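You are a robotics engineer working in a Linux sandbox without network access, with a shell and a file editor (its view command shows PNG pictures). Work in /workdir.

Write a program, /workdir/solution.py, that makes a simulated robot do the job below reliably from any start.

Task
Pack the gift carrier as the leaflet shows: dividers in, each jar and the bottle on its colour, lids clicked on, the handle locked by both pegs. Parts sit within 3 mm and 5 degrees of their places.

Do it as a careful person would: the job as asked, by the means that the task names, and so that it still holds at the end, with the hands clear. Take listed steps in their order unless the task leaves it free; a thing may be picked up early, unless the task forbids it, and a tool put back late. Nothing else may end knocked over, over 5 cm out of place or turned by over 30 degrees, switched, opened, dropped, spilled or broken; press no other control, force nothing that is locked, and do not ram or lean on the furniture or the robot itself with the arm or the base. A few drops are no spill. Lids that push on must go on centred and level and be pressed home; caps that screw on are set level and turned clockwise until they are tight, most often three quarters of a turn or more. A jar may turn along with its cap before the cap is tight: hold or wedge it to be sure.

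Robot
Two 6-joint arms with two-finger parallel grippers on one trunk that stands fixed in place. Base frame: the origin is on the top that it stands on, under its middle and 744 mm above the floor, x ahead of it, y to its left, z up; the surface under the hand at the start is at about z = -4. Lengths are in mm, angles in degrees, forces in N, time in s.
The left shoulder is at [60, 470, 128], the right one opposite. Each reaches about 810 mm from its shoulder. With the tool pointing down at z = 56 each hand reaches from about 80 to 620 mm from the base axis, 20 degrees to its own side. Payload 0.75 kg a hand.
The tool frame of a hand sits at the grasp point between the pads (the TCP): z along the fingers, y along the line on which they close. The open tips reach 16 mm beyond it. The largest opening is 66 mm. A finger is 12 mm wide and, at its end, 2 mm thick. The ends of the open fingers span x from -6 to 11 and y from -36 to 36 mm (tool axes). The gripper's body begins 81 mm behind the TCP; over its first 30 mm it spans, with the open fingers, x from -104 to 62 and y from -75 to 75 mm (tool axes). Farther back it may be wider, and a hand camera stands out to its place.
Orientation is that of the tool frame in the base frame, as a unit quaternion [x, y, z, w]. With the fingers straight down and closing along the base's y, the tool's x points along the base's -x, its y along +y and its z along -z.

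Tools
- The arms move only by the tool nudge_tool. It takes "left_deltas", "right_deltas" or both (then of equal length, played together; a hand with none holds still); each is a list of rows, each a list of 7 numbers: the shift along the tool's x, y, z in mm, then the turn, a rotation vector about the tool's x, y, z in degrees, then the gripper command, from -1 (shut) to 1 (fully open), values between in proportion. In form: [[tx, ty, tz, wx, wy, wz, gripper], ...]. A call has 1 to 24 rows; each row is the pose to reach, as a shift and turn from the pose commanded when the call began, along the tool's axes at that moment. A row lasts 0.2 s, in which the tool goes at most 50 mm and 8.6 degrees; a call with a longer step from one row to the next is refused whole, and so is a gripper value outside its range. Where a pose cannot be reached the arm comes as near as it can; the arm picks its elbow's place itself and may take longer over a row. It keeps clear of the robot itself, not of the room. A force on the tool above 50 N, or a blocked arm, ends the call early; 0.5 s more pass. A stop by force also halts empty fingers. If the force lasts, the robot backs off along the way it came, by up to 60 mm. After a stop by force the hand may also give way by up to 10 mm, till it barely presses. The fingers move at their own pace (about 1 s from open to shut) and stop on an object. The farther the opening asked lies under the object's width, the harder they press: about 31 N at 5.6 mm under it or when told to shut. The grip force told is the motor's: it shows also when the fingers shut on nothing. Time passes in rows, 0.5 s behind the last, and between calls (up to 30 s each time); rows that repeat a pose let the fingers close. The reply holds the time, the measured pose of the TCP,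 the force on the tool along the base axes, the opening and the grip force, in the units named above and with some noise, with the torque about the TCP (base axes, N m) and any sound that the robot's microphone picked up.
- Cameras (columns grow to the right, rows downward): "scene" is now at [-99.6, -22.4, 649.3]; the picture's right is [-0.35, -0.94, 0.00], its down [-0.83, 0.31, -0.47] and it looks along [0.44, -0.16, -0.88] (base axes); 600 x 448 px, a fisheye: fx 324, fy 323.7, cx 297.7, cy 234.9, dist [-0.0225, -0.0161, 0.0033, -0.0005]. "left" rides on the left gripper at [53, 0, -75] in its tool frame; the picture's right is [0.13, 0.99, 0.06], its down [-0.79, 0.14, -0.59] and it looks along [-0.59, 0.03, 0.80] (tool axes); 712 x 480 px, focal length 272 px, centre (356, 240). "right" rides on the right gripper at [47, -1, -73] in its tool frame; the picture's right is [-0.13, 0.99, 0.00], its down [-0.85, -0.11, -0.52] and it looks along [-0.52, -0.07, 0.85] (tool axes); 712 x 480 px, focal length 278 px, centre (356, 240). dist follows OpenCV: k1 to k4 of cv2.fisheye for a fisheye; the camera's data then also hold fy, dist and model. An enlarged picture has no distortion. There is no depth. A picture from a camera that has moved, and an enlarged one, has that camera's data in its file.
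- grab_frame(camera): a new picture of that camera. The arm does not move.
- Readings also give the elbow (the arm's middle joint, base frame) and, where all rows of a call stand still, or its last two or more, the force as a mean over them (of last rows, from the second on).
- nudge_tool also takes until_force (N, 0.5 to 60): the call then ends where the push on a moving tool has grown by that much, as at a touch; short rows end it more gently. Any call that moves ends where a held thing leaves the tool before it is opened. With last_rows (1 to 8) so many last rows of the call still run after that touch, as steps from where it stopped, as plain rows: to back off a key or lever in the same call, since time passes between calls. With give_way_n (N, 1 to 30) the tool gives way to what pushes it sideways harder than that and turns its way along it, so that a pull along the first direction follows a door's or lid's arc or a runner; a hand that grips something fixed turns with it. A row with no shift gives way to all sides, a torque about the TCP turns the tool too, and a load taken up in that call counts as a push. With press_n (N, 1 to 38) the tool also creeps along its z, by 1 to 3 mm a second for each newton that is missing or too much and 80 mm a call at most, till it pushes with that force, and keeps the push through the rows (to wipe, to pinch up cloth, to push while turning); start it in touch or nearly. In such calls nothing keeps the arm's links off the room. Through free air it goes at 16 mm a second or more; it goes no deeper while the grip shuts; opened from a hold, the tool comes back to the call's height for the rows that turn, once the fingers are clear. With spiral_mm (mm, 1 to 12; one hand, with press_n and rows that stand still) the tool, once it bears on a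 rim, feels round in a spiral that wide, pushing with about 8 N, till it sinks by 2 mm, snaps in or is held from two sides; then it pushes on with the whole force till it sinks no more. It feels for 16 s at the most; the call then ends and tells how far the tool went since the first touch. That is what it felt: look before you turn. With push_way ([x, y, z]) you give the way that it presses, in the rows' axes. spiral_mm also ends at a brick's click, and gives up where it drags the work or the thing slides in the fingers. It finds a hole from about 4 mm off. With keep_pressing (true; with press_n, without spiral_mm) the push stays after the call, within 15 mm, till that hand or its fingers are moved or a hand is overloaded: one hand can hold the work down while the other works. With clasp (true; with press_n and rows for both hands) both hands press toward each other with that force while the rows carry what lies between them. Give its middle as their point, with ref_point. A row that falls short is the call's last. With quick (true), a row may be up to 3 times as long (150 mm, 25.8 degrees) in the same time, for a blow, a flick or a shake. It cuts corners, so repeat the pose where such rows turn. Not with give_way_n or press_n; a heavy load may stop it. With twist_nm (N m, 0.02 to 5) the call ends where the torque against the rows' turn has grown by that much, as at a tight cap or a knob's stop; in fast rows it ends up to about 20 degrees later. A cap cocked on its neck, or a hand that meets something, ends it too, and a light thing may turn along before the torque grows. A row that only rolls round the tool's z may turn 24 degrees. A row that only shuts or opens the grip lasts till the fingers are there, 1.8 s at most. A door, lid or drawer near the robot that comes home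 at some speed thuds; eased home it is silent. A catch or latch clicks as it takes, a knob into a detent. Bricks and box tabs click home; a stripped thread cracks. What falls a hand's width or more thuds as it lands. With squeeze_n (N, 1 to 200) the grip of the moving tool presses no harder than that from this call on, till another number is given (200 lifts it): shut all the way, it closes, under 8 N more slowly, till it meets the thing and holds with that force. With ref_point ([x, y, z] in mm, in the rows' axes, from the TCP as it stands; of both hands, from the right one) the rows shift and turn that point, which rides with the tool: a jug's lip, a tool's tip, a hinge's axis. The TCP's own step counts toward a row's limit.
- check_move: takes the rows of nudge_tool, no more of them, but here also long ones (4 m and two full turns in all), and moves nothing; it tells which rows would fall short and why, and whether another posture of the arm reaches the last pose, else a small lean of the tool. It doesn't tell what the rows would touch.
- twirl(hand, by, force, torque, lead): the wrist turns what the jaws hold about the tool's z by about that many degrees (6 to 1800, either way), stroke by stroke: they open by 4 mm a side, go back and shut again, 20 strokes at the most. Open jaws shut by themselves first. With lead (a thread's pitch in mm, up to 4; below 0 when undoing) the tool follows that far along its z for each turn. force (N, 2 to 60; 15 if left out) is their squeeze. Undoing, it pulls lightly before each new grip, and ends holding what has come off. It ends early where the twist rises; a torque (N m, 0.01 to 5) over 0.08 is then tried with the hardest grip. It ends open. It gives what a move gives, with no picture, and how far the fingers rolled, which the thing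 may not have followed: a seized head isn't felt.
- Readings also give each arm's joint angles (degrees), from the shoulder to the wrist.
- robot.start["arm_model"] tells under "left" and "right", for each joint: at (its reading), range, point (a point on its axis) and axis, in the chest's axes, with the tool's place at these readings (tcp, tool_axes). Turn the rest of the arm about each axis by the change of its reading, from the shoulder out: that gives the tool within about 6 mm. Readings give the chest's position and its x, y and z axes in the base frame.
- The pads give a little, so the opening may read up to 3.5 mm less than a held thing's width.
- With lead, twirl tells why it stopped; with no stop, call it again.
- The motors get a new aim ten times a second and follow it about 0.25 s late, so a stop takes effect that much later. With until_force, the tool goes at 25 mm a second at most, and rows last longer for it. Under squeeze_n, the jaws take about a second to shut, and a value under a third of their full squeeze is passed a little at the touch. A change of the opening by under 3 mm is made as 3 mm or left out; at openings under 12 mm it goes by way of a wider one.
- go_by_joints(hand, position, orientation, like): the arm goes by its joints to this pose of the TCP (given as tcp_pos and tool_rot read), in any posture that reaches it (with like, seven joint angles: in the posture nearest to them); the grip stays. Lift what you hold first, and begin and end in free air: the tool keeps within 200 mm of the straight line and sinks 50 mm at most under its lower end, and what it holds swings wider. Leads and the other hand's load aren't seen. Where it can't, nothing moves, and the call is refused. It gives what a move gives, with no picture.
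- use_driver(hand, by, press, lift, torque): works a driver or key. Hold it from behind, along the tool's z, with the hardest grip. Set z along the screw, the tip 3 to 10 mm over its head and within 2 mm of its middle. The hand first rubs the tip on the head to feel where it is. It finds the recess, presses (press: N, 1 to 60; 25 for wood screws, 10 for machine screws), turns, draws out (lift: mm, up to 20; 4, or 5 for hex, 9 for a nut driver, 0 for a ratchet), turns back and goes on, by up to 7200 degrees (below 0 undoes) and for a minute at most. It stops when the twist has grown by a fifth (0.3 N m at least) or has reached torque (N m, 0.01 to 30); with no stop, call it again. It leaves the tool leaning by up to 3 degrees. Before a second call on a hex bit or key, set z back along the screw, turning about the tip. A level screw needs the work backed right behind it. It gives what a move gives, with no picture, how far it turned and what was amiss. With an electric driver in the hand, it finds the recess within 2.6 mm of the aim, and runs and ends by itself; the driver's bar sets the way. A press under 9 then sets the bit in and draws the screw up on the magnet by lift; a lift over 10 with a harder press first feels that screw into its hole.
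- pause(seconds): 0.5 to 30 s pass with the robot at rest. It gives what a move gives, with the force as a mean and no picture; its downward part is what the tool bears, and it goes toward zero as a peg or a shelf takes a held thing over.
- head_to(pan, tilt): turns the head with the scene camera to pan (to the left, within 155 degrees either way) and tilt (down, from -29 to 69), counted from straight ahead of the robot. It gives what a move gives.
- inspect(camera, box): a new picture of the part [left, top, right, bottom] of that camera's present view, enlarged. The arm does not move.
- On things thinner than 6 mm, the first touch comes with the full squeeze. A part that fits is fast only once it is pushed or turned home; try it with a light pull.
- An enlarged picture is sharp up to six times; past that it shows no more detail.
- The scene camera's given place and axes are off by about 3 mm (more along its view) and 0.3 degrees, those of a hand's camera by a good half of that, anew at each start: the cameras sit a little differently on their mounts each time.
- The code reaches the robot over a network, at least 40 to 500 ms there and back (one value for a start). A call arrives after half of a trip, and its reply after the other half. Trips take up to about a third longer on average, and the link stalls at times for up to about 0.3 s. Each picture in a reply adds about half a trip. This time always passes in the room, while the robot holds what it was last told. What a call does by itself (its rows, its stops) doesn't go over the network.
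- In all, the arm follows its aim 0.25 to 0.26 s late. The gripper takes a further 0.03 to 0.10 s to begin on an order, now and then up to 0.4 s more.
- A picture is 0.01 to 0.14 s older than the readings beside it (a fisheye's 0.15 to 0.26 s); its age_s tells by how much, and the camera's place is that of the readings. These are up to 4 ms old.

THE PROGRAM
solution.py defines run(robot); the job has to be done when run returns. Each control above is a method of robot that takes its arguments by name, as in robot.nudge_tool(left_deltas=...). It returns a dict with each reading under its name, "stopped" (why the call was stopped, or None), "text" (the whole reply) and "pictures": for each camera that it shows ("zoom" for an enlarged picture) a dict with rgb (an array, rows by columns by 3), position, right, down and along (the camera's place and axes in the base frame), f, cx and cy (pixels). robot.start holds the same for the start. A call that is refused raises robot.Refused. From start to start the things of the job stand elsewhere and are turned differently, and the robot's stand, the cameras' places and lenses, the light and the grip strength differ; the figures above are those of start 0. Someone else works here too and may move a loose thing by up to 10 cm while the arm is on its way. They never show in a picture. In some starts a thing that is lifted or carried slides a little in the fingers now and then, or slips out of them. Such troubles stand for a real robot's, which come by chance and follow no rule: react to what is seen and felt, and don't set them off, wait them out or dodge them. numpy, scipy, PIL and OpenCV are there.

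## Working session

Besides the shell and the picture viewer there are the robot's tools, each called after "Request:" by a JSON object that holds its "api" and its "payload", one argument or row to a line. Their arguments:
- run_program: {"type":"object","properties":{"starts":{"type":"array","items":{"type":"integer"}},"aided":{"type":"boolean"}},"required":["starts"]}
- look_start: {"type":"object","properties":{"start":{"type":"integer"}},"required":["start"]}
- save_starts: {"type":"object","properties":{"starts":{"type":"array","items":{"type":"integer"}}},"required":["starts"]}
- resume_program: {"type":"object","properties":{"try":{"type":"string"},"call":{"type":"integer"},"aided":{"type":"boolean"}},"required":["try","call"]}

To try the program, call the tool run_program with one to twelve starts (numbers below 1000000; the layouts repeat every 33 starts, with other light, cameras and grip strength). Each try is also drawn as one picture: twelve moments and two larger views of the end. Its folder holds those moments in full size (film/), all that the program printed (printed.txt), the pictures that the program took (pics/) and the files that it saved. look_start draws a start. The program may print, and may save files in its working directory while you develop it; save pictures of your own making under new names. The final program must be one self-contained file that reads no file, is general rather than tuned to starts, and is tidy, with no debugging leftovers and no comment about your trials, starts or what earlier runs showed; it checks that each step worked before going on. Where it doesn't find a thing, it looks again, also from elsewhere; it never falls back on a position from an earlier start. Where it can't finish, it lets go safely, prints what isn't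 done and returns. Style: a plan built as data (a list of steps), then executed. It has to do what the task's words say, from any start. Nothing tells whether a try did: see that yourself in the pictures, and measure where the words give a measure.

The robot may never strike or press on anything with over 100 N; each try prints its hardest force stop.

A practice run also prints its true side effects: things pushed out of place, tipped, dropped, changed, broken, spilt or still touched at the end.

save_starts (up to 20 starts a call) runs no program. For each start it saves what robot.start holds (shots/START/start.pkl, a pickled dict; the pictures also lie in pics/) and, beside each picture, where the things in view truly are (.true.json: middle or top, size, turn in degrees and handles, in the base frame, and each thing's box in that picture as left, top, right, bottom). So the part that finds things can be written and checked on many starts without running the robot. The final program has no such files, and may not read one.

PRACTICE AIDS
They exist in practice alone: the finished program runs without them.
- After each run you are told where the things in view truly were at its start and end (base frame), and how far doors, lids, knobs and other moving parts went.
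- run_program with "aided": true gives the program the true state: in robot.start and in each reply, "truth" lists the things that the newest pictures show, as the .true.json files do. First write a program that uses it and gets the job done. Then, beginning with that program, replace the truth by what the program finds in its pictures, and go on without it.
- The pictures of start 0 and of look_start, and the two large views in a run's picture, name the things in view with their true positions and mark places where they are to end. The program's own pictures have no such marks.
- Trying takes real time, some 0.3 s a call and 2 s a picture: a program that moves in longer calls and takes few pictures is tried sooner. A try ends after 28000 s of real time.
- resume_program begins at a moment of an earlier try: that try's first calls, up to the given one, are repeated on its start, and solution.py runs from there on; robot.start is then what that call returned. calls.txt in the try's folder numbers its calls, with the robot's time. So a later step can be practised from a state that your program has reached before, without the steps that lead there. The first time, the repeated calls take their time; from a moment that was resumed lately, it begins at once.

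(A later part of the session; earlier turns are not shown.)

```bash
cd /workdir && ls runs | tail -15 && cat runs/064_start319/printed.txt | head -80 && wc -l solution.py src/*.py
```

```text
061_start305
062_start305
063_start305
064_start312
064_start313
064_start314
064_start315
064_start316
064_start317
064_start318
064_start319
064_start320
064_start321
064_start322
064_start323
short divider 1: the short divider is not where it was seen
short divider 1: the short divider is not where it was seen
short divider 1: the fingers did not shut on the short divider
short divider 1: the fingers did not shut on the short divider
short divider 1: the short divider is not where it was seen
short divider 1: the short divider is not where it was seen
short divider 1: the short divider is not where it was seen
short divider 1: the fingers did not shut on the short divider
Not done: short divider 1, short divider 2, jar 1, jar 2, jar 3, jar 4, jar 5, bottle, lid 1, lid 2, lid 3, lid 4, lid 5, check of the cells, handle, peg 1, peg 2, last check
  2462 solution.py
   107 src/a_geom.py
   306 src/b_shapes.py
   219 src/c_fit.py
   153 src/c_sweep.py
   156 src/d_kin.py
   172 src/e_arm.py
   397 src/f_scene.py
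   299 src/g_ways.py
   440 src/h_hands.py
   213 src/i_job.py
  4924 total
```

View /workdir/runs/064_start319/film.png

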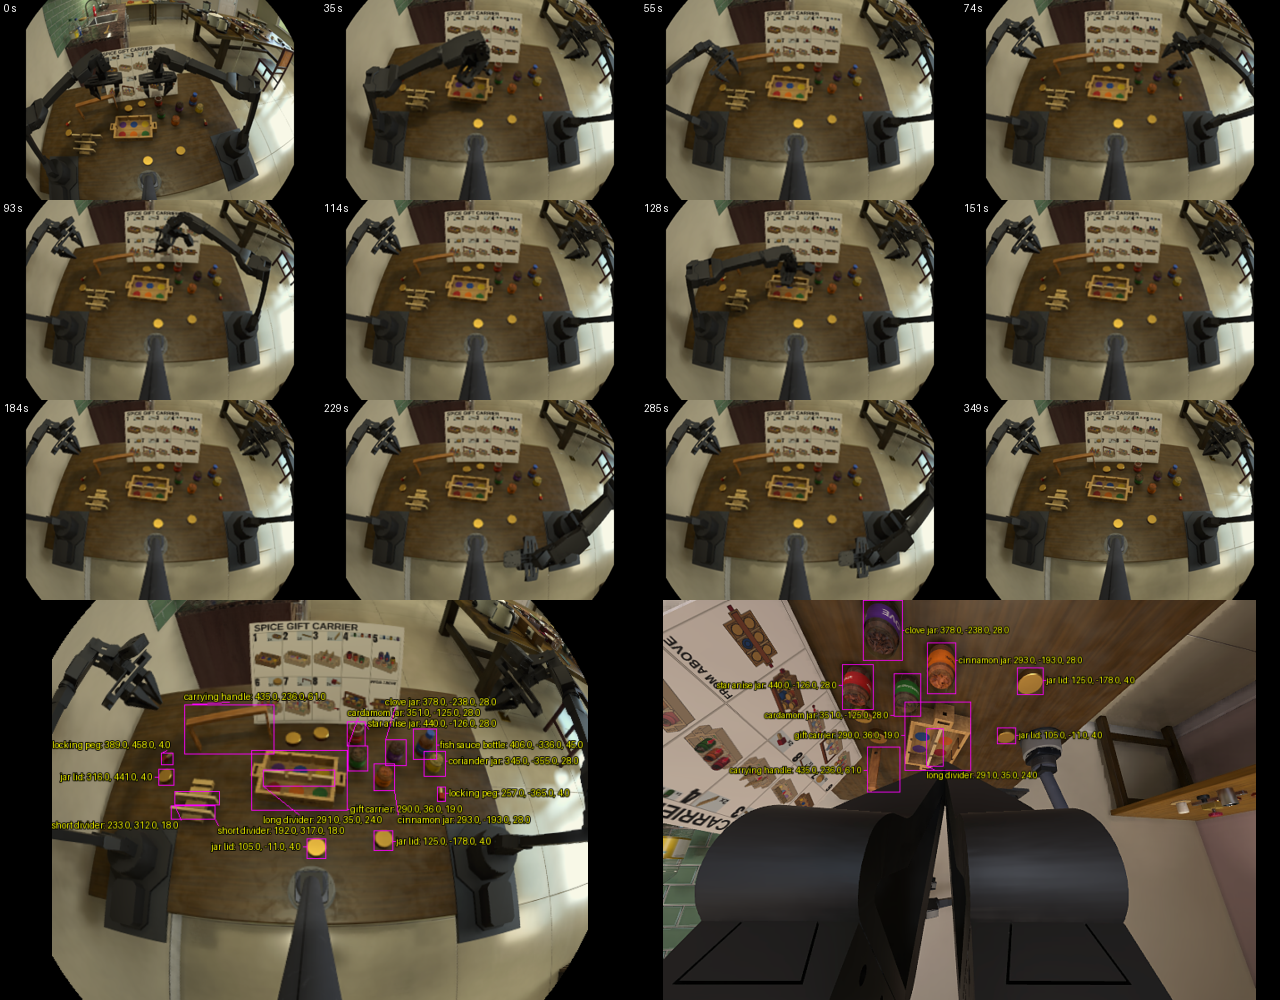

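```bash
cd /workdir && cat src/f_scene.py
```

```text
# ---------------------------------------------------------------- what is on the table

# For each kind: how many there are, the turn after which it looks the same, the steps in which turns are
# tried, its attitude when it has toppled, and its hue, leeway in hue and least chroma.
Kind = namedtuple("Kind", "number period step toppled hue leeway chroma")
KINDS = {
    "handle": Kind(1, 180, 2.5, rx(90), 32, 25, 0.4),
    "long divider": Kind(1, 180, 3, rx(90), 43, 25, 0.25),
    "short divider": Kind(2, 180, 4, rx(90), 43, 25, 0.25),
    "bottle": Kind(1, 15, 7.5, rx(90), -143, 35, 0.3),
    "jar": Kind(5, 15, 7.5, rx(90), 0, 180, 0.2),
    "lid": Kind(5, 15, 15, rx(90), 58, 30, 0.3),
    "peg": Kind(2, 360, 15, ry(-90), -2, 24, 0.2),
}
GLASSES = ("jar", "bottle")
UPRIGHT = np.eye(3)
SURE = 0.55
PARKED_DOUBT = spread(1, 1, 1, 0.3, 0.3, 0.2)


class Scene:
    """The things on the table, and the cameras that tell where they are."""

    def __init__(self, robot, arms):
        self.robot, self.arms = robot, arms
        self.level, self.scale, self.white = 0.0, 1.0, np.zeros(3)
        self.things = [Thing("stand", SHAPES["stand"], np.eye(4))]
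        self.carrier, self.lost, self.shaken, self.rng = None, {}, False, np.random.default_rng(0)
        robot.head_to(pan=0, tilt=64)
        self.fisheye = robot.grab_frame(camera="scene")["pictures"]["scene"]
        self.head = Frame(shift(*self.fisheye["position"]))

    def new(self, kind, T):
        return Thing(kind, SHAPES[kind].scaled(self.scale), T)

    def all(self, *kinds):
        return [thing for thing in self.things if thing.kind in kinds]

    def loose(self, *kinds):
        return [thing for thing in self.all(*(kinds or KINDS)) if thing.parent is None]

    def group(self, frame):
        """A thing and all that rides on it."""
        return [thing for thing in self.things if frame in thing.chain()]

    def forget(self, thing):
        """Take a thing, with all that rides on it, as lost near its last known pose."""
        thing.attach(None)
        self.lost[thing] = self.group(thing)
        self.things = [other for other in self.things if other not in self.lost[thing]]

    def solids(self):
        """The things, and any hand that stays where it is because it holds one."""
        return self.things + [arm.hand for arm in self.arms if arm.held]

    def other(self, arm):
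        return self.arms[arm is self.arms[0]]

    def lacking(self):
        riders = [thing for group in self.lost.values() for thing in group if thing.parent]
        kinds = [thing.kind for thing in self.things + riders]
        return [kind for kind, spec in KINDS.items() if kinds.count(kind) < spec.number]

    def zoom(self, points, arm=None):
        """An enlarged picture of these points, from the scene camera or from an arm's."""
        if arm:
            name, lens, mount, told = arm.side, arm.lens, arm.camera, forward(arm.side, arm.q) @ arm.told_mount
            c = apply(inv(mount.W), points)
            uv = lens["f"] * c[:, :2] / np.maximum(c[:, 2:], 1)
        else:
            name, lens, mount, told = "scene", self.fisheye, self.head, shift(*self.fisheye["position"])
            c = apply(inv(camera_pose(lens)), points)
            across = np.hypot(c[:, :1], c[:, 1:2]) + 1e-9
            angle = np.arctan2(across, c[:, 2:])
            angle *= np.polyval([*lens["dist"][::-1], 1], angle ** 2)
            uv = angle * c[:, :2] / across * (lens["f"], lens["fy"])
        uv = np.clip(uv + (lens["cx"], lens["cy"]), 5, np.subtract(lens["rgb"].shape[1::-1], 5)).astype(int)
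        box = np.append(uv.min(0) - 4, uv.max(0) + 5).tolist()
        try:
            picture = self.robot.inspect(camera=name, box=box)["pictures"]["zoom"]
        except self.robot.Refused as refusal:
            raise Setback(f"the {name} camera refused a picture: {refusal}") from refusal
        view = View(picture, Frame(inv(told) @ camera_pose(picture), mount))
        view.cover([block for each in self.arms for block in each.blocks()[:2 if each is arm else None]], 4)
        return view

    def zoom_on(self, things, margin=0, arm=None):
        corners = np.vstack([apply(thing.W, thing.shape.corners()) for thing in things])
        return self.zoom(np.vstack([corners + (margin * x, margin * y, 0) for x, y in SQUARE]), arm)

    def overview(self):
        return [self.zoom(patch(xs, ys, [0])) for xs in ((-130, 200), (180, 640))
                for ys in ((-560, -170), (-190, 190), (170, 560))]

    def tint(self, views, thing, points):
        """Hue and chroma at some points of a thing."""
        colour = colour_at(views, thing, points, self.things)
        if colour is None:
            return 0.0, -1.0
        r, g, b = colour - self.white
        warm, green = r - (g + b) / 2, 0.866 * (g - b)
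        return np.arctan2(green, warm) / RAD, np.hypot(green, warm)

    def alone(self, shape, T, ignore=()):
        """Whether a shape at this pose has nothing but the table to rest on."""
        return self.clearance([T], shape.points, ignore, table=False)[0] > 8

    def resting(self, thing, reach, height):
        """The covariance, along its own axes, of a thing that may have slid on what it rests on."""
        half = norm(np.ptp(thing.shape.bounds(), axis=0)) / 2
        axes = block_diag(*[thing.W[:3, :3]] * 2)
        turn = 0.1 if len(thing.shape.drums) and abs(thing.W[2, 2]) > 0.9 else 75 * reach / half
        if thing.fallen:
            rocking = 0.7 if self.alone(thing.shape, thing.W, [thing]) else 5
            return axes.T @ spread(reach + 2, reach + 2, *[rocking] * 3, turn) @ axes
        return axes.T @ spread(reach, reach, height, 0.05, 0.05, turn) @ axes

    def refit(self, views, thing, reach=2.0, height=0.3):
        """Fit a thing that rests on something. Gives how well it fits and how much of it is seen."""
        prior = self.resting(thing, reach, height)
        views = [view for view in views if view.shows(view.project(apply(thing.W, thing.shape.points))).any()]
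        if not views:
            return 0.0, 0.0
        share = fit(views, [thing], {thing: prior}, self.things)[1][thing][0]
        eye = apply(inv(thing.W), views[0].frame.W[:3, 3])
        facing = (~thing.shape.hides(eye, thing.shape.edges(eye)[0], -0.25)).sum()
        seen = np.vstack([visible_edges(view, thing, self.things)[0] for view in views])
        return share, len(np.unique(seen.round(1), axis=0)) / facing

    def raise_to_table(self, thing):
        """Lift a thing that seems to reach into the table."""
        W = thing.W
        thing.T = thing.T @ shift(*W[2, :3] * max(thing.shape.laid(W[:3, :3], self.level)[2, 3] - W[2, 3], 0))

    def clashes(self, thing):
        """Whether a thing would stand inside a known one; what a fallen thing rests on may have given way."""
        points = apply(thing.W, np.vstack([thing.shape.bounds().mean(0), thing.shape.points]))
        depths = [-other.shape.distance(apply(inv(other.W), points)) for other in self.things if other.kind != "rack"]
        return any(depth[0] > 2.2 or depth.max() > 2.2 + 5 * thing.fallen for depth in depths)

    def orient_lid(self, views, lid):
        """A lid's outline is much the same both ways round; but its top is plain, and its open side is not."""
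        looks = []
        for view in views:
            facing = unit(apply(inv(lid.W), view.frame.W[:3, 3]))[2]
            rings = [band(radius, [15.5 * (facing > 0)]) for radius in np.linspace(5.5, 19.5, 8)]
            rings = apply(lid.W, self.scale * np.array(rings))
            spokes = np.all([in_sight(view, ring, self.things) for ring in rings], axis=0)
            if spokes.any():
                light = np.log(view.sample(view.project(rings[:, spokes])) + 12).mean(2)
                plain = np.median(abs(np.diff(light, axis=0)).max(0)) < 0.085
                looks.append((abs(facing) * spokes.mean(), plain != (facing > 0)))
        if looks and max(looks)[1]:
            lid.T = lid.T @ pose(rx(180), 15.5 * self.scale * EZ)

    def candidates(self, views, kind, shape, hits, fallen=False):
        """Things of a kind, each with a merit, that the views bear out at these hits (score, pose)."""
        spec, found = KINDS[kind], []
        for score, T in hits:
            thing = Thing(kind, shape, T)
            thing.fallen = fallen
            share, seen = self.refit(views, thing, height=2.0 if "divider" in kind and lean(T) < 30 else 0.5)
            self.raise_to_table(thing)
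            thing.hue, chroma = self.tint(views, thing, shape.paint)
            right_hue = abs(wrap(thing.hue - spec.hue)) <= spec.leeway and chroma > 0.15
            gleams = kind == "lid" and lean(T) < 30 and 0 <= chroma < 0.35 and (right_hue or score > 0.6)
            vivid = chroma > spec.chroma * (1 if lean(T) < 30 else 0.7)
            if share > SURE and seen > 0.3 and (gleams or right_hue and vivid):
                if kind == "lid":
                    self.orient_lid(views, thing)
                found.append((share * min(seen + 0.2, 1) ** 0.3 + 0.5 * score, thing))
        return found

    def admit(self, candidates, least=0.85):
        """Add the best of these things, as far as any of their kind are missing; a lost one takes the find's pose."""
        added = []
        for merit, find in sorted(candidates, key=lambda entry: -entry[0]):
            if merit > least and find.kind in self.lacking() and not self.clashes(find):
                thing = min((other for other in self.lost if other.kind == find.kind), default=find,
                            key=lambda other: abs(wrap(other.hue - find.hue)) + norm(other.T - find.T) / 20)
                thing.T = find.T
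                thing.fallen |= lean(find.T) > 30
                self.things += self.lost.pop(thing, [thing])
                added.append(thing)
        return added

    def gone(self, views, things, least):
        """Those of the things that the views ought to show in their places, but do not."""
        missed = []
        for thing in things:
            before = thing.T
            share, seen = self.refit(views, thing)
            thing.T = before
            if seen > 0.3 and share < least:
                missed.append(thing)
        return missed

    def find_lacking(self, views, toppled=True):
        """Look for missing things that stand on the table, or also for those that lie toppled on it."""
        chart = Chart(views, self.level)
        for thing in self.things:
            chart.erase(thing)
        for kind in self.lacking():
            spec, shape = KINDS[kind], SHAPES[kind].scaled(self.scale)
            rests = turned(spec.period, spec.step, shape.laid(UPRIGHT, 3 if "divider" in kind else 0))
            rests += turned(360, spec.step, shape.laid(spec.toppled)) * toppled
            hits = chart.sweep(shape, rests, 5 * spec.number + 5 * toppled + 8)
            for thing in self.admit(self.candidates(views, kind, shape, hits)):
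                chart.erase(thing)

    def landings(self, thing, number=120000):
        """Random poses in which a lost thing touches down on the table or on the known things."""
        relief = np.full(np.ptp(TABLE, axis=0).astype(int), self.level, np.float32)
        blocks = [apply(other.W, block) for other in self.things for block in other.shape.blocks()]
        for block in sorted(blocks, key=lambda block: block[:, 2].max()):
            hull = cv2.convexHull((block[:, :2] - TABLE[0])[:, ::-1].astype(np.int32))
            cv2.fillConvexPoly(relief, hull, block[:, 2].max())
        rests = np.array([T for R in (UPRIGHT, KINDS[thing.kind].toppled) for T in turned(360, 2, thing.shape.laid(R))])
        odds = self.rng.normal(size=(number, 6)) * self.rng.random((number, 1)) * (80, 80, 0, 0, 0, 0)
        odds[:, 3:5] = self.rng.normal(size=(number, 2)) * self.rng.random((number, 1)) * 30
        middle = apply(thing.T, thing.shape.bounds().mean(0))
        poses = shift(*middle) @ twists(odds) @ self.rng.choice(rests, number)
        lift = np.full(number, -np.inf)
        for point in thing.shape.points[::3]:
            at = poses[:, :3, :3] @ point + poses[:, :3, 3]
            cell = np.clip(at[:, :2] - TABLE[0], 0, np.subtract(relief.shape, 1)).astype(int)
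            lift = np.maximum(lift, relief[cell[:, 0], cell[:, 1]] - at[:, 2])
        poses[:, 2, 3] += lift
        return poses

    def readings(self, kind, shape, score, T):
        """The ways in which a hit may be meant: a peg is the same on its four sides, a jar much the same
        from both ends, and what has nothing to lean on is likely to lie flat."""
        spec, middle = KINDS[kind], shift(*shape.bounds().mean(0))
        rolls = [T @ middle @ pose(rx(roll)) @ inv(middle) for roll in range(0, 360, 90)]
        for T in {"peg": [min(rolls, key=lean)], "jar": rolls[::2]}.get(kind, [T]):
            alone = self.alone(shape, T)
            yield score - 0.3 * alone, T
            if alone:
                ups = [EZ, -EZ, *(rz(a) @ spec.toppled[2] for a in range(0, 360, spec.period))]
                R = Rotation.align_vectors([EZ], [T[:3, :3] @ max(ups, key=T[2, :3].dot)])[0].as_matrix() @ T[:3, :3]
                yield score, shift(*(T @ middle)[:2, 3]) @ shape.laid(R, self.level)

    def find_fallen(self, thing):
        """Look for a lost thing from three sides, with the hands parked; it may lie on others or lean on them."""
        x, y, _ = apply(thing.T, thing.shape.bounds().mean(0))
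        half = 90 + norm(np.ptp(thing.shape.bounds(), axis=0)) / 2
        region = patch((x - half, x + half), (y - half, y + half), (self.level, self.level + 70))
        views = [self.zoom(region)]
        for arm in self.arms:
            view = arm.view()
            if view.shows(view.project(region.mean(0))):
                fit([self.zoom_on([self.carrier], arm=arm)], [self.carrier], {arm.tool: PARKED_DOUBT}, self.things)
                views.append(self.zoom(region, arm))
        shape = SHAPES["closed jar"].scaled(self.scale) if len(self.lost[thing]) > 1 else thing.shape
        hits = [(score, T) for hit in hunt(views, self.things, shape, self.landings(thing), self.rng)
                for score, T in self.readings(thing.kind, shape, *hit) if lean(T) < 150 or thing.kind != "jar"]
        self.admit(self.candidates(views, thing.kind, shape, hits, fallen=True), max(0.85 - 0.04 * thing.sought, 0.77))
        thing.sought = (thing.sought + 1) * (thing in self.lost)

    def update(self, views):
        """Find the loose things anew that have fallen or are no longer in their places."""
        for thing in self.loose():
            if thing.fallen or self.gone(views, [thing], SURE):
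                self.forget(thing)
        for thing in list(self.lost):
            if thing.fallen and thing in self.lost:
                self.find_fallen(thing)
        if self.lacking():
            self.find_lacking(views)
        for thing in self.lost:
            thing.fallen = True

    def follow_carrier(self, views):
        """Find the carrier anew, wherever it may have been put."""
        carrier, before = self.carrier, self.carrier.T
        if self.refit(views, carrier, 5, 0.05)[0] > SURE:
            return
        for _, T in Chart(views, self.level).sweep(carrier.shape, turned(180, 3), 8, step=4):
            carrier.T = pose(rz(heading(before) + wrap(heading(T) - heading(before), 180)), T[:3, 3])
            if self.refit(views, carrier, 4, 0.05)[0] > SURE:
                return
        carrier.T = before
        raise Setback("the carrier is not to be seen")

    def add_best(self, views, things):
        shares = [self.refit(views, thing)[0] for thing in things]
        if max(shares, default=0) < 0.5:
            return None
        self.things.append(things[int(np.argmax(shares))])
        return self.things[-1]

    def find_carrier(self, views):
        """Find the carrier and a first measure of the kit's size."""
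        chart = Chart(views, self.level)
        hits = [(*hit, k) for k in (0.92, 0.96, 1.0, 1.04, 1.08)
                for hit in chart.sweep(SHAPES["carrier"].scaled(k), turned(180, 3), 1, step=4)]
        _, T, self.scale = max(hits, key=lambda hit: hit[0], default=(0, np.eye(4), 1))
        carrier = self.new("carrier", T)
        for reach in (12, 3):
            share = fit(views, [carrier], {carrier: spread(reach, reach, reach, 0, 0, 1)})[1][carrier][0]
        if share < SURE:
            raise Setback("the carrier is not to be seen")
        larger = (chart.eye[2] - self.level) / (chart.eye[2] - carrier.T[2, 3])
        self.scale *= larger
        self.carrier = self.new("carrier", pose(rz(heading(carrier.T)),
                                                chart.eye + larger * (carrier.T[:3, 3] - chart.eye)))
        self.things.append(self.carrier)
        self.find_leaflet(chart)

    def find_leaflet(self, chart):
        """The leaflet is to be kept clear of, and its paper tells what white looks like."""
        card, found = SHAPES["leaflet"], []
        for score, T in chart.sweep(card, turned(70, 1.5, pose(rz(-35))), 150):
            leaflet = Thing("leaflet", card, T)
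            fifths = [colour_at(chart.views, leaflet, points) for line in (card.paint, card.paint * (-2, 1, 0))
                      for points in np.array_split(line, 5)]
            if 60 < T[0, 3] - self.carrier.T[0, 3] < 380 and all(colour is not None for colour in fifths):
                paper, table = np.min(fifths, axis=1).reshape(2, 5).mean(1)
                found.append((score + (paper - table) / 2, leaflet))
        found.sort(key=lambda entry: -entry[0])
        leaflet = self.add_best(chart.views, [leaflet for _, leaflet in found[:10]])
        if leaflet:
            self.size_leaflet(chart.views, leaflet)
            paper = colour_at(chart.views, leaflet, leaflet.shape.paint)
            self.white = self.white if paper is None else paper

    @staticmethod
    def size_leaflet(views, leaflet):
        """Make the leaflet as wide as the stretch between the two edges of its paper."""
        ys, zs = np.arange(-400, 400, 2), range(6, 120, 4)
        face = apply(leaflet.W, [(z * CARD_SLOPE, y, z) for y in ys for z in zs])
        light = np.max([view.sample(view.project(face)).min(1) * view.shows(view.project(face)) for view in views], 0)
        light = ndimage.grey_closing(np.log(light + 12).reshape(len(ys), -1), (5, 1))
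        step = np.clip(np.roll(light, -3, axis=0) - np.roll(light, 3, axis=0), -0.5, 0.5).mean(1)
        edges = (step - step[:, None]) * (abs(ys[:, None] - ys - 420) < 45)
        left, right = ys[list(np.unravel_index(edges.argmax(), edges.shape))]
        leaflet.T = leaflet.T @ shift(y=(left + right) / 2)
        leaflet.shape = leaflet.shape.scaled((left - right) / 420)

    def find_rack(self, views):
        self.add_best(views, [self.new("rack", shift(z=self.level - divider.T[2, 3]) @ divider.T @ shift(y=y))
                              for divider in self.all("long divider", "short divider")
                              for y in np.array([-40, 0, 40]) * self.scale])

    def calibrate(self, looks, views):
        """From looks at the carrier (arm, joints, camera as seen, its covariance): the errors of
        the arms' readings and camera mounts, the table's height and the kit's size."""
        sigma = np.array([5, 5, 8, 1, 0.02] + 2 * [0.7, 0.7, 0.7, 2, 2, 2] + 2 * [2, 2, 2.5, 0.2, 0.2, 0.2]
                         + 2 * [1.5, 1.5, 1.5, 0.25, 0.25, 0.01])

        def parts(u):
            x, errors = u * sigma, {}
            for arm, offsets, mount, foot in zip(self.arms, *x[5:].reshape(3, 2, 6)):
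                base = shift(*shoulder(arm.side))
                errors[arm] = offsets, arm.told_mount @ twist(mount), base @ twist(foot) @ inv(base)
            return self.carrier.T @ pose(rz(x[3]), x[:3]), 1 + x[4], errors

        def misses(u):
            carrier, larger, errors = parts(u)
            rows = [u]
            for arm, q, camera, covariance in looks:
                offsets, mount, footing = errors[arm]
                model = footing @ forward(arm.side, q + offsets) @ mount
                miss = between(carrier @ pose(camera[:3, :3], larger * camera[:3, 3]), model)
                root = np.linalg.cholesky(covariance + spread(0.2, 0.2, 0.2, 0.06, 0.06, 0.06))
                rows.append(np.linalg.solve(root, miss))
            return np.concatenate(rows)

        rough = least_squares(misses, 0 * sigma, method="lm").x
        self.carrier.T, larger, errors = parts(least_squares(misses, rough, loss="soft_l1", f_scale=2.0).x)
        self.scale, self.level = self.scale * larger, self.carrier.T[2, 3]
        self.carrier.shape = SHAPES["carrier"].scaled(self.scale)
        for arm in self.arms:
            arm.offsets, arm.camera.T, arm.footing = errors[arm]
            arm.drop_fix()
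        fit(views, [self.carrier], {self.head: spread(4, 4, 5, 0.35, 0.35, 0.35)})
        for leaflet in self.all("leaflet"):
            leaflet.T[2, 3] = self.level
            self.refit(views, leaflet, 5)

    def clearance(self, poses, points, ignore=(), enough=25.0, table=True):
        """For each pose: how near the points that ride with it come to the table or to a thing."""
        poses = np.asarray(poses)
        world = points @ poses[:, :3, :3].transpose(0, 2, 1) + poses[:, None, :3, 3]
        gap = np.minimum(world[..., 2] - (self.level if table else -np.inf), enough)
        first, last = world.min((0, 1)), world.max((0, 1))
        for thing in self.solids():
            corners = apply(thing.W, thing.shape.corners())
            low, high = corners.min(0) - enough, corners.max(0) + enough
            if (first < high).all() and (last > low).all() and not any(frame in ignore for frame in thing.chain()):
                near = (world[..., 0] > low[0]) & (world[..., 1] > low[1]) & (world < high).all(-1)
                if near.any():
                    gap[near] = np.minimum(gap[near], thing.shape.distance(apply(inv(thing.W), world[near])))
        return gap.min(1)
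```

```bash
cd /workdir && cat src/i_job.py; cat runs/064_start319/calls.txt | cut -c1-200 | sed -n 1,10p
```

```text
# ---------------------------------------------------------------- the job

# A step puts a part of some kind (and hue), by a skill, at a seat that is given in the frame of the
# carrier or of the part of an earlier step. A step without a part checks all earlier ones.
Step = namedtuple("Step", "name kind skill seat on hue", defaults=(None,) * 5)
TRIES = 8
MISHAPS = (Setback, ValueError, IndexError, cv2.error)


def survey(robot, arms):
    """Find the carrier, learn the arms' errors from it, and then find all the parts."""
    scene = Scene(robot, arms)
    views = scene.overview()
    scene.find_carrier(views)
    scene.find_lacking(views, toppled=False)
    study_arms(scene, views)
    views, studied = scene.overview(), scene.carrier.T
    scene.follow_carrier(views)
    if norm(between(studied, scene.carrier.T)) > 2:
        raise Setback("the carrier was moved while it was looked at")
    scene.things = [thing for thing in scene.things if thing.kind not in KINDS]
    scene.find_lacking(views, toppled=False)
    scene.find_rack(views)
    return scene, views


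def make_plan(scene, views):
    """The steps of the leaflet, with the colours that the carrier's cells show."""
    def seat(x, y, z, yaw=0):
        return pose(rz(yaw), np.multiply((x, y, z), scene.scale))

    hues = {cell: scene.tint(views, scene.carrier, (band(10, [FLOOR + 0.4]) + (*cell, 0)) * scene.scale)[0]
            for cell in CELLS}
    blue = min(CELLS, key=lambda cell: abs(wrap(hues[cell] - KINDS["bottle"].hue)))
    cells = sorted((cell for cell in CELLS if cell != blue), key=lambda cell: cell[1] == blue[1])
    return [
        Step("long divider", "long divider", slot_in, seat(0, 0, FLOOR)),
        Step("short divider 1", "short divider", slot_in, seat(-30, 0, FLOOR, 90)),
        Step("short divider 2", "short divider", slot_in, seat(30, 0, FLOOR, 90)),
        *(Step(f"jar {i}", "jar", stand_in, seat(*cell, FLOOR), hue=hues[cell]) for i, cell in enumerate(cells, 1)),
        Step("bottle", "bottle", stand_in, seat(*blue, FLOOR)),
        *(Step(f"lid {i}", "lid", click_on, seat(0, 0, LID_SEAT), on=f"jar {i}") for i in range(1, 6)),
        Step("check of the cells"),
        Step("handle", "handle", slot_in, seat(0, 0, 8)),
        Step("peg 1", "peg", pin_in, seat(1.7 - SOCKET_END, 0, PEG_HOLE - 8)),
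        Step("peg 2", "peg", pin_in, seat(SOCKET_END - 1.7, 0, PEG_HOLE - 8, 180)),
        Step("last check"),
    ]


def search_table(scene):
    """Look, with the hands' cameras, for what the scene camera does not show."""
    for arm in scene.arms:
        for T in lookouts(scene, arm):
            if scene.lacking():
                travel(scene, arm, T)
                scene.find_lacking([arm.view()])


def choose(scene, step, plan, done):
    """The loose parts that would do for a step."""
    things = scene.loose(step.kind)
    if step.hue is not None and things:
        steps = [other for other in plan if other.kind == step.kind and other.name not in done]
        unlike = abs(wrap(np.subtract.outer([other.hue for other in steps], [thing.hue for thing in things])))
        things = [things[j] for i, j in zip(*linear_sum_assignment(unlike ** 2)) if steps[i] is step]
    if not things:
        raise Setback(f"no {step.kind} for it is to be seen")
    return things


def verify(scene, things, done, arm=None):
    """Measure seated parts; the step of one that is off its place is to be done again.
    While the handle is not in the way, what stands loose in a cell is held to less than is allowed."""
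    views = look_at_carrier(scene)
    for name, thing in list(done.items()):
        if thing in things and thing.parent is scene.carrier:
            miss, turn = measure(scene, views, thing, arm)
            strict = thing.kind in GLASSES and "handle" not in done
            limit = min(WELL_PLACED + 0.2 * thing.doubts, MISS_ALLOWED) if strict else MISS_ALLOWED
            if miss > limit or turn > TURN_ALLOWED + TURN_DOUBT:
                thing.doubts += 1
                thing.attach(None)
                del done[name]
                raise Setback(f"{name} is {miss:.1f} mm and {turn:.1f} degrees off its place")


def perform(scene, step, plan, done):
    """Fetch the part of a step, seat it, and measure how it sits. A setback may have shifted what is packed."""
    seat = Frame(step.seat, done[step.on] if step.on else scene.carrier)
    for _ in range(6):
        things = [arm.held for arm in scene.arms if arm.held] or choose(scene, step, plan, done)
        carry = next_carry(scene, things, seat.W)
        arm, thing = carry.arm, carry.thing
        take(scene, carry)
        if carry.place is None:
            break
        aloft = (carry.place @ carry.left)[2, 3] > scene.level + MEETING_HEIGHT - 1
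        (hold_out if aloft else set_down)(scene, arm, carry.place)
    else:
        raise Setback(f"the {step.kind} gets no nearer to its place")
    if scene.shaken and "handle" not in done:
        verify(scene, scene.all(*GLASSES), done, arm)
        scene.shaken = bool(scene.lost)
    thing.seat = seat
    step.skill(scene, arm, seat)
    done[step.name] = thing
    verify(scene, thing.chain(), done, arm)


def review(scene, step, plan, done):
    """With the hands out of the way, measure all packed parts that are still in sight."""
    for arm in scene.arms:
        park(scene, arm)
    verify(scene, scene.all(*GLASSES, "handle", "peg"), done)
    done[step.name] = None


def back_out(scene, arm):
    """Free a hand, with what it holds, from what it is close to."""
    with contextlib.suppress(Setback):
        check_hold(scene, arm)
    if not arm.held and arm.opening < arm.gap - 3:
        arm.fingers(arm.gap + ROOM_TO_LEAVE)
    out = way_out(scene, arm) if arm.held else retreat(arm.tool.T)
    poses = [shift(*out * way) @ arm.tool.T for way in range(0, 55, 5)]
    free = scene.clearance(poses, arm.points(), [arm.tool], 5).argmax()
    if free:
        arm.glide(poses[free], 3, free=False)


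def put_aside(scene, arm):
    """Put the held thing at a free place, upright if the hold allows it."""
    thing, near = arm.held, (200, 200 * SIDES[arm.side])
    hold = arm.hold._replace(T=inv(thing.W) @ arm.tool.T)
    for low, attitude, more in itertools.product((0, 15, 30), (UPRIGHT, KINDS[thing.kind].toppled), (0, 3, 7)):
        options = [(*reach_cost(scene, arm, thing, hold, place), place)
                   for place in free_places(scene, thing, near, 45, 6, attitude, low + more)]
        cost, grip, place = min(options, key=lambda option: option[0], default=(np.inf, None, None))
        if np.isfinite(cost):
            thing.T = thing.T @ hold.T @ inv(grip)
            return set_down(scene, arm, place)
    raise Setback(f"there is no room to set the {thing.kind} down")


def recover(scene):
    """After a setback: free the hands, and find out anew where everything is."""
    for arm in sorted(scene.arms, key=lambda arm: bool(arm.held)):
        back_out(scene, arm)
        park(scene, arm)
        arm.go_home_by_joints()
        with contextlib.suppress(Setback):
            check_hold(scene, arm)
    views, before = scene.overview(), scene.carrier.T
    scene.follow_carrier(views)
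    scene.shaken |= norm(between(before, scene.carrier.T)) > 3
    scene.update(views)
    for arm in scene.arms:
        if arm.held:
            put_aside(scene, arm)
    search_table(scene)


def withdraw(scene, arm):
    """Leave a hand empty and out of the way; what cannot be put aside is set down where it is."""
    with contextlib.suppress(Setback):
        back_out(scene, arm)
        if arm.held:
            put_aside(scene, arm)
    if arm.held:
        arm.lower(shift(z=scene.level - arm.tool.T[2, 3]) @ arm.tool.T)
        let_go(scene, arm)
    park(scene, arm)


def execute(scene, plan, done):
    """Always work on the first step that is not done, till none is left or one has failed too often."""
    failures, upset = {step.name: 0 for step in plan}, bool(scene.lacking())
    while len(done) < len(plan) and max(failures.values()) < TRIES:
        step = next(step for step in plan if step.name not in done)
        try:
            if upset:
                recover(scene)
            (perform if step.kind else review)(scene, step, plan, done)
            upset = bool(scene.lost)
        except MISHAPS as mishap:
            print(f"{step.name}: {mishap}")
            failures[step.name] += 1
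            upset = True
    for arm in sorted(scene.arms, key=lambda arm: bool(arm.held)):
        try:
            withdraw(scene, arm)
        except MISHAPS as mishap:
            print(f"The {arm.side} hand is not parked: {mishap}")


def run(robot):
    arms = [Arm(robot, side) for side in SIDES]
    for _ in range(3):
        try:
            for arm in arms:
                arm.go_home_by_joints()
            scene, views = survey(robot, arms)
            break
        except MISHAPS as mishap:
            print(f"survey: {mishap}")
    else:
        print("Not done: the whole job, since the kit was not made out.")
        return
    plan, done = make_plan(scene, views), {}
    execute(scene, plan, done)
    left = [step.name for step in plan if step.name not in done]
    print("Not done: " + ", ".join(left) if left else "The carrier is packed and its handle is locked.")
1 2.6 s go_by_joints
2 5.2 s go_by_joints
3 6.5 s head_to
4 6.6 s grab_frame
5 6.7 s inspect
6 6.9 s inspect
7 7.0 s inspect
8 7.2 s inspect
9 7.3 s inspect
10 7.5 s inspect
```

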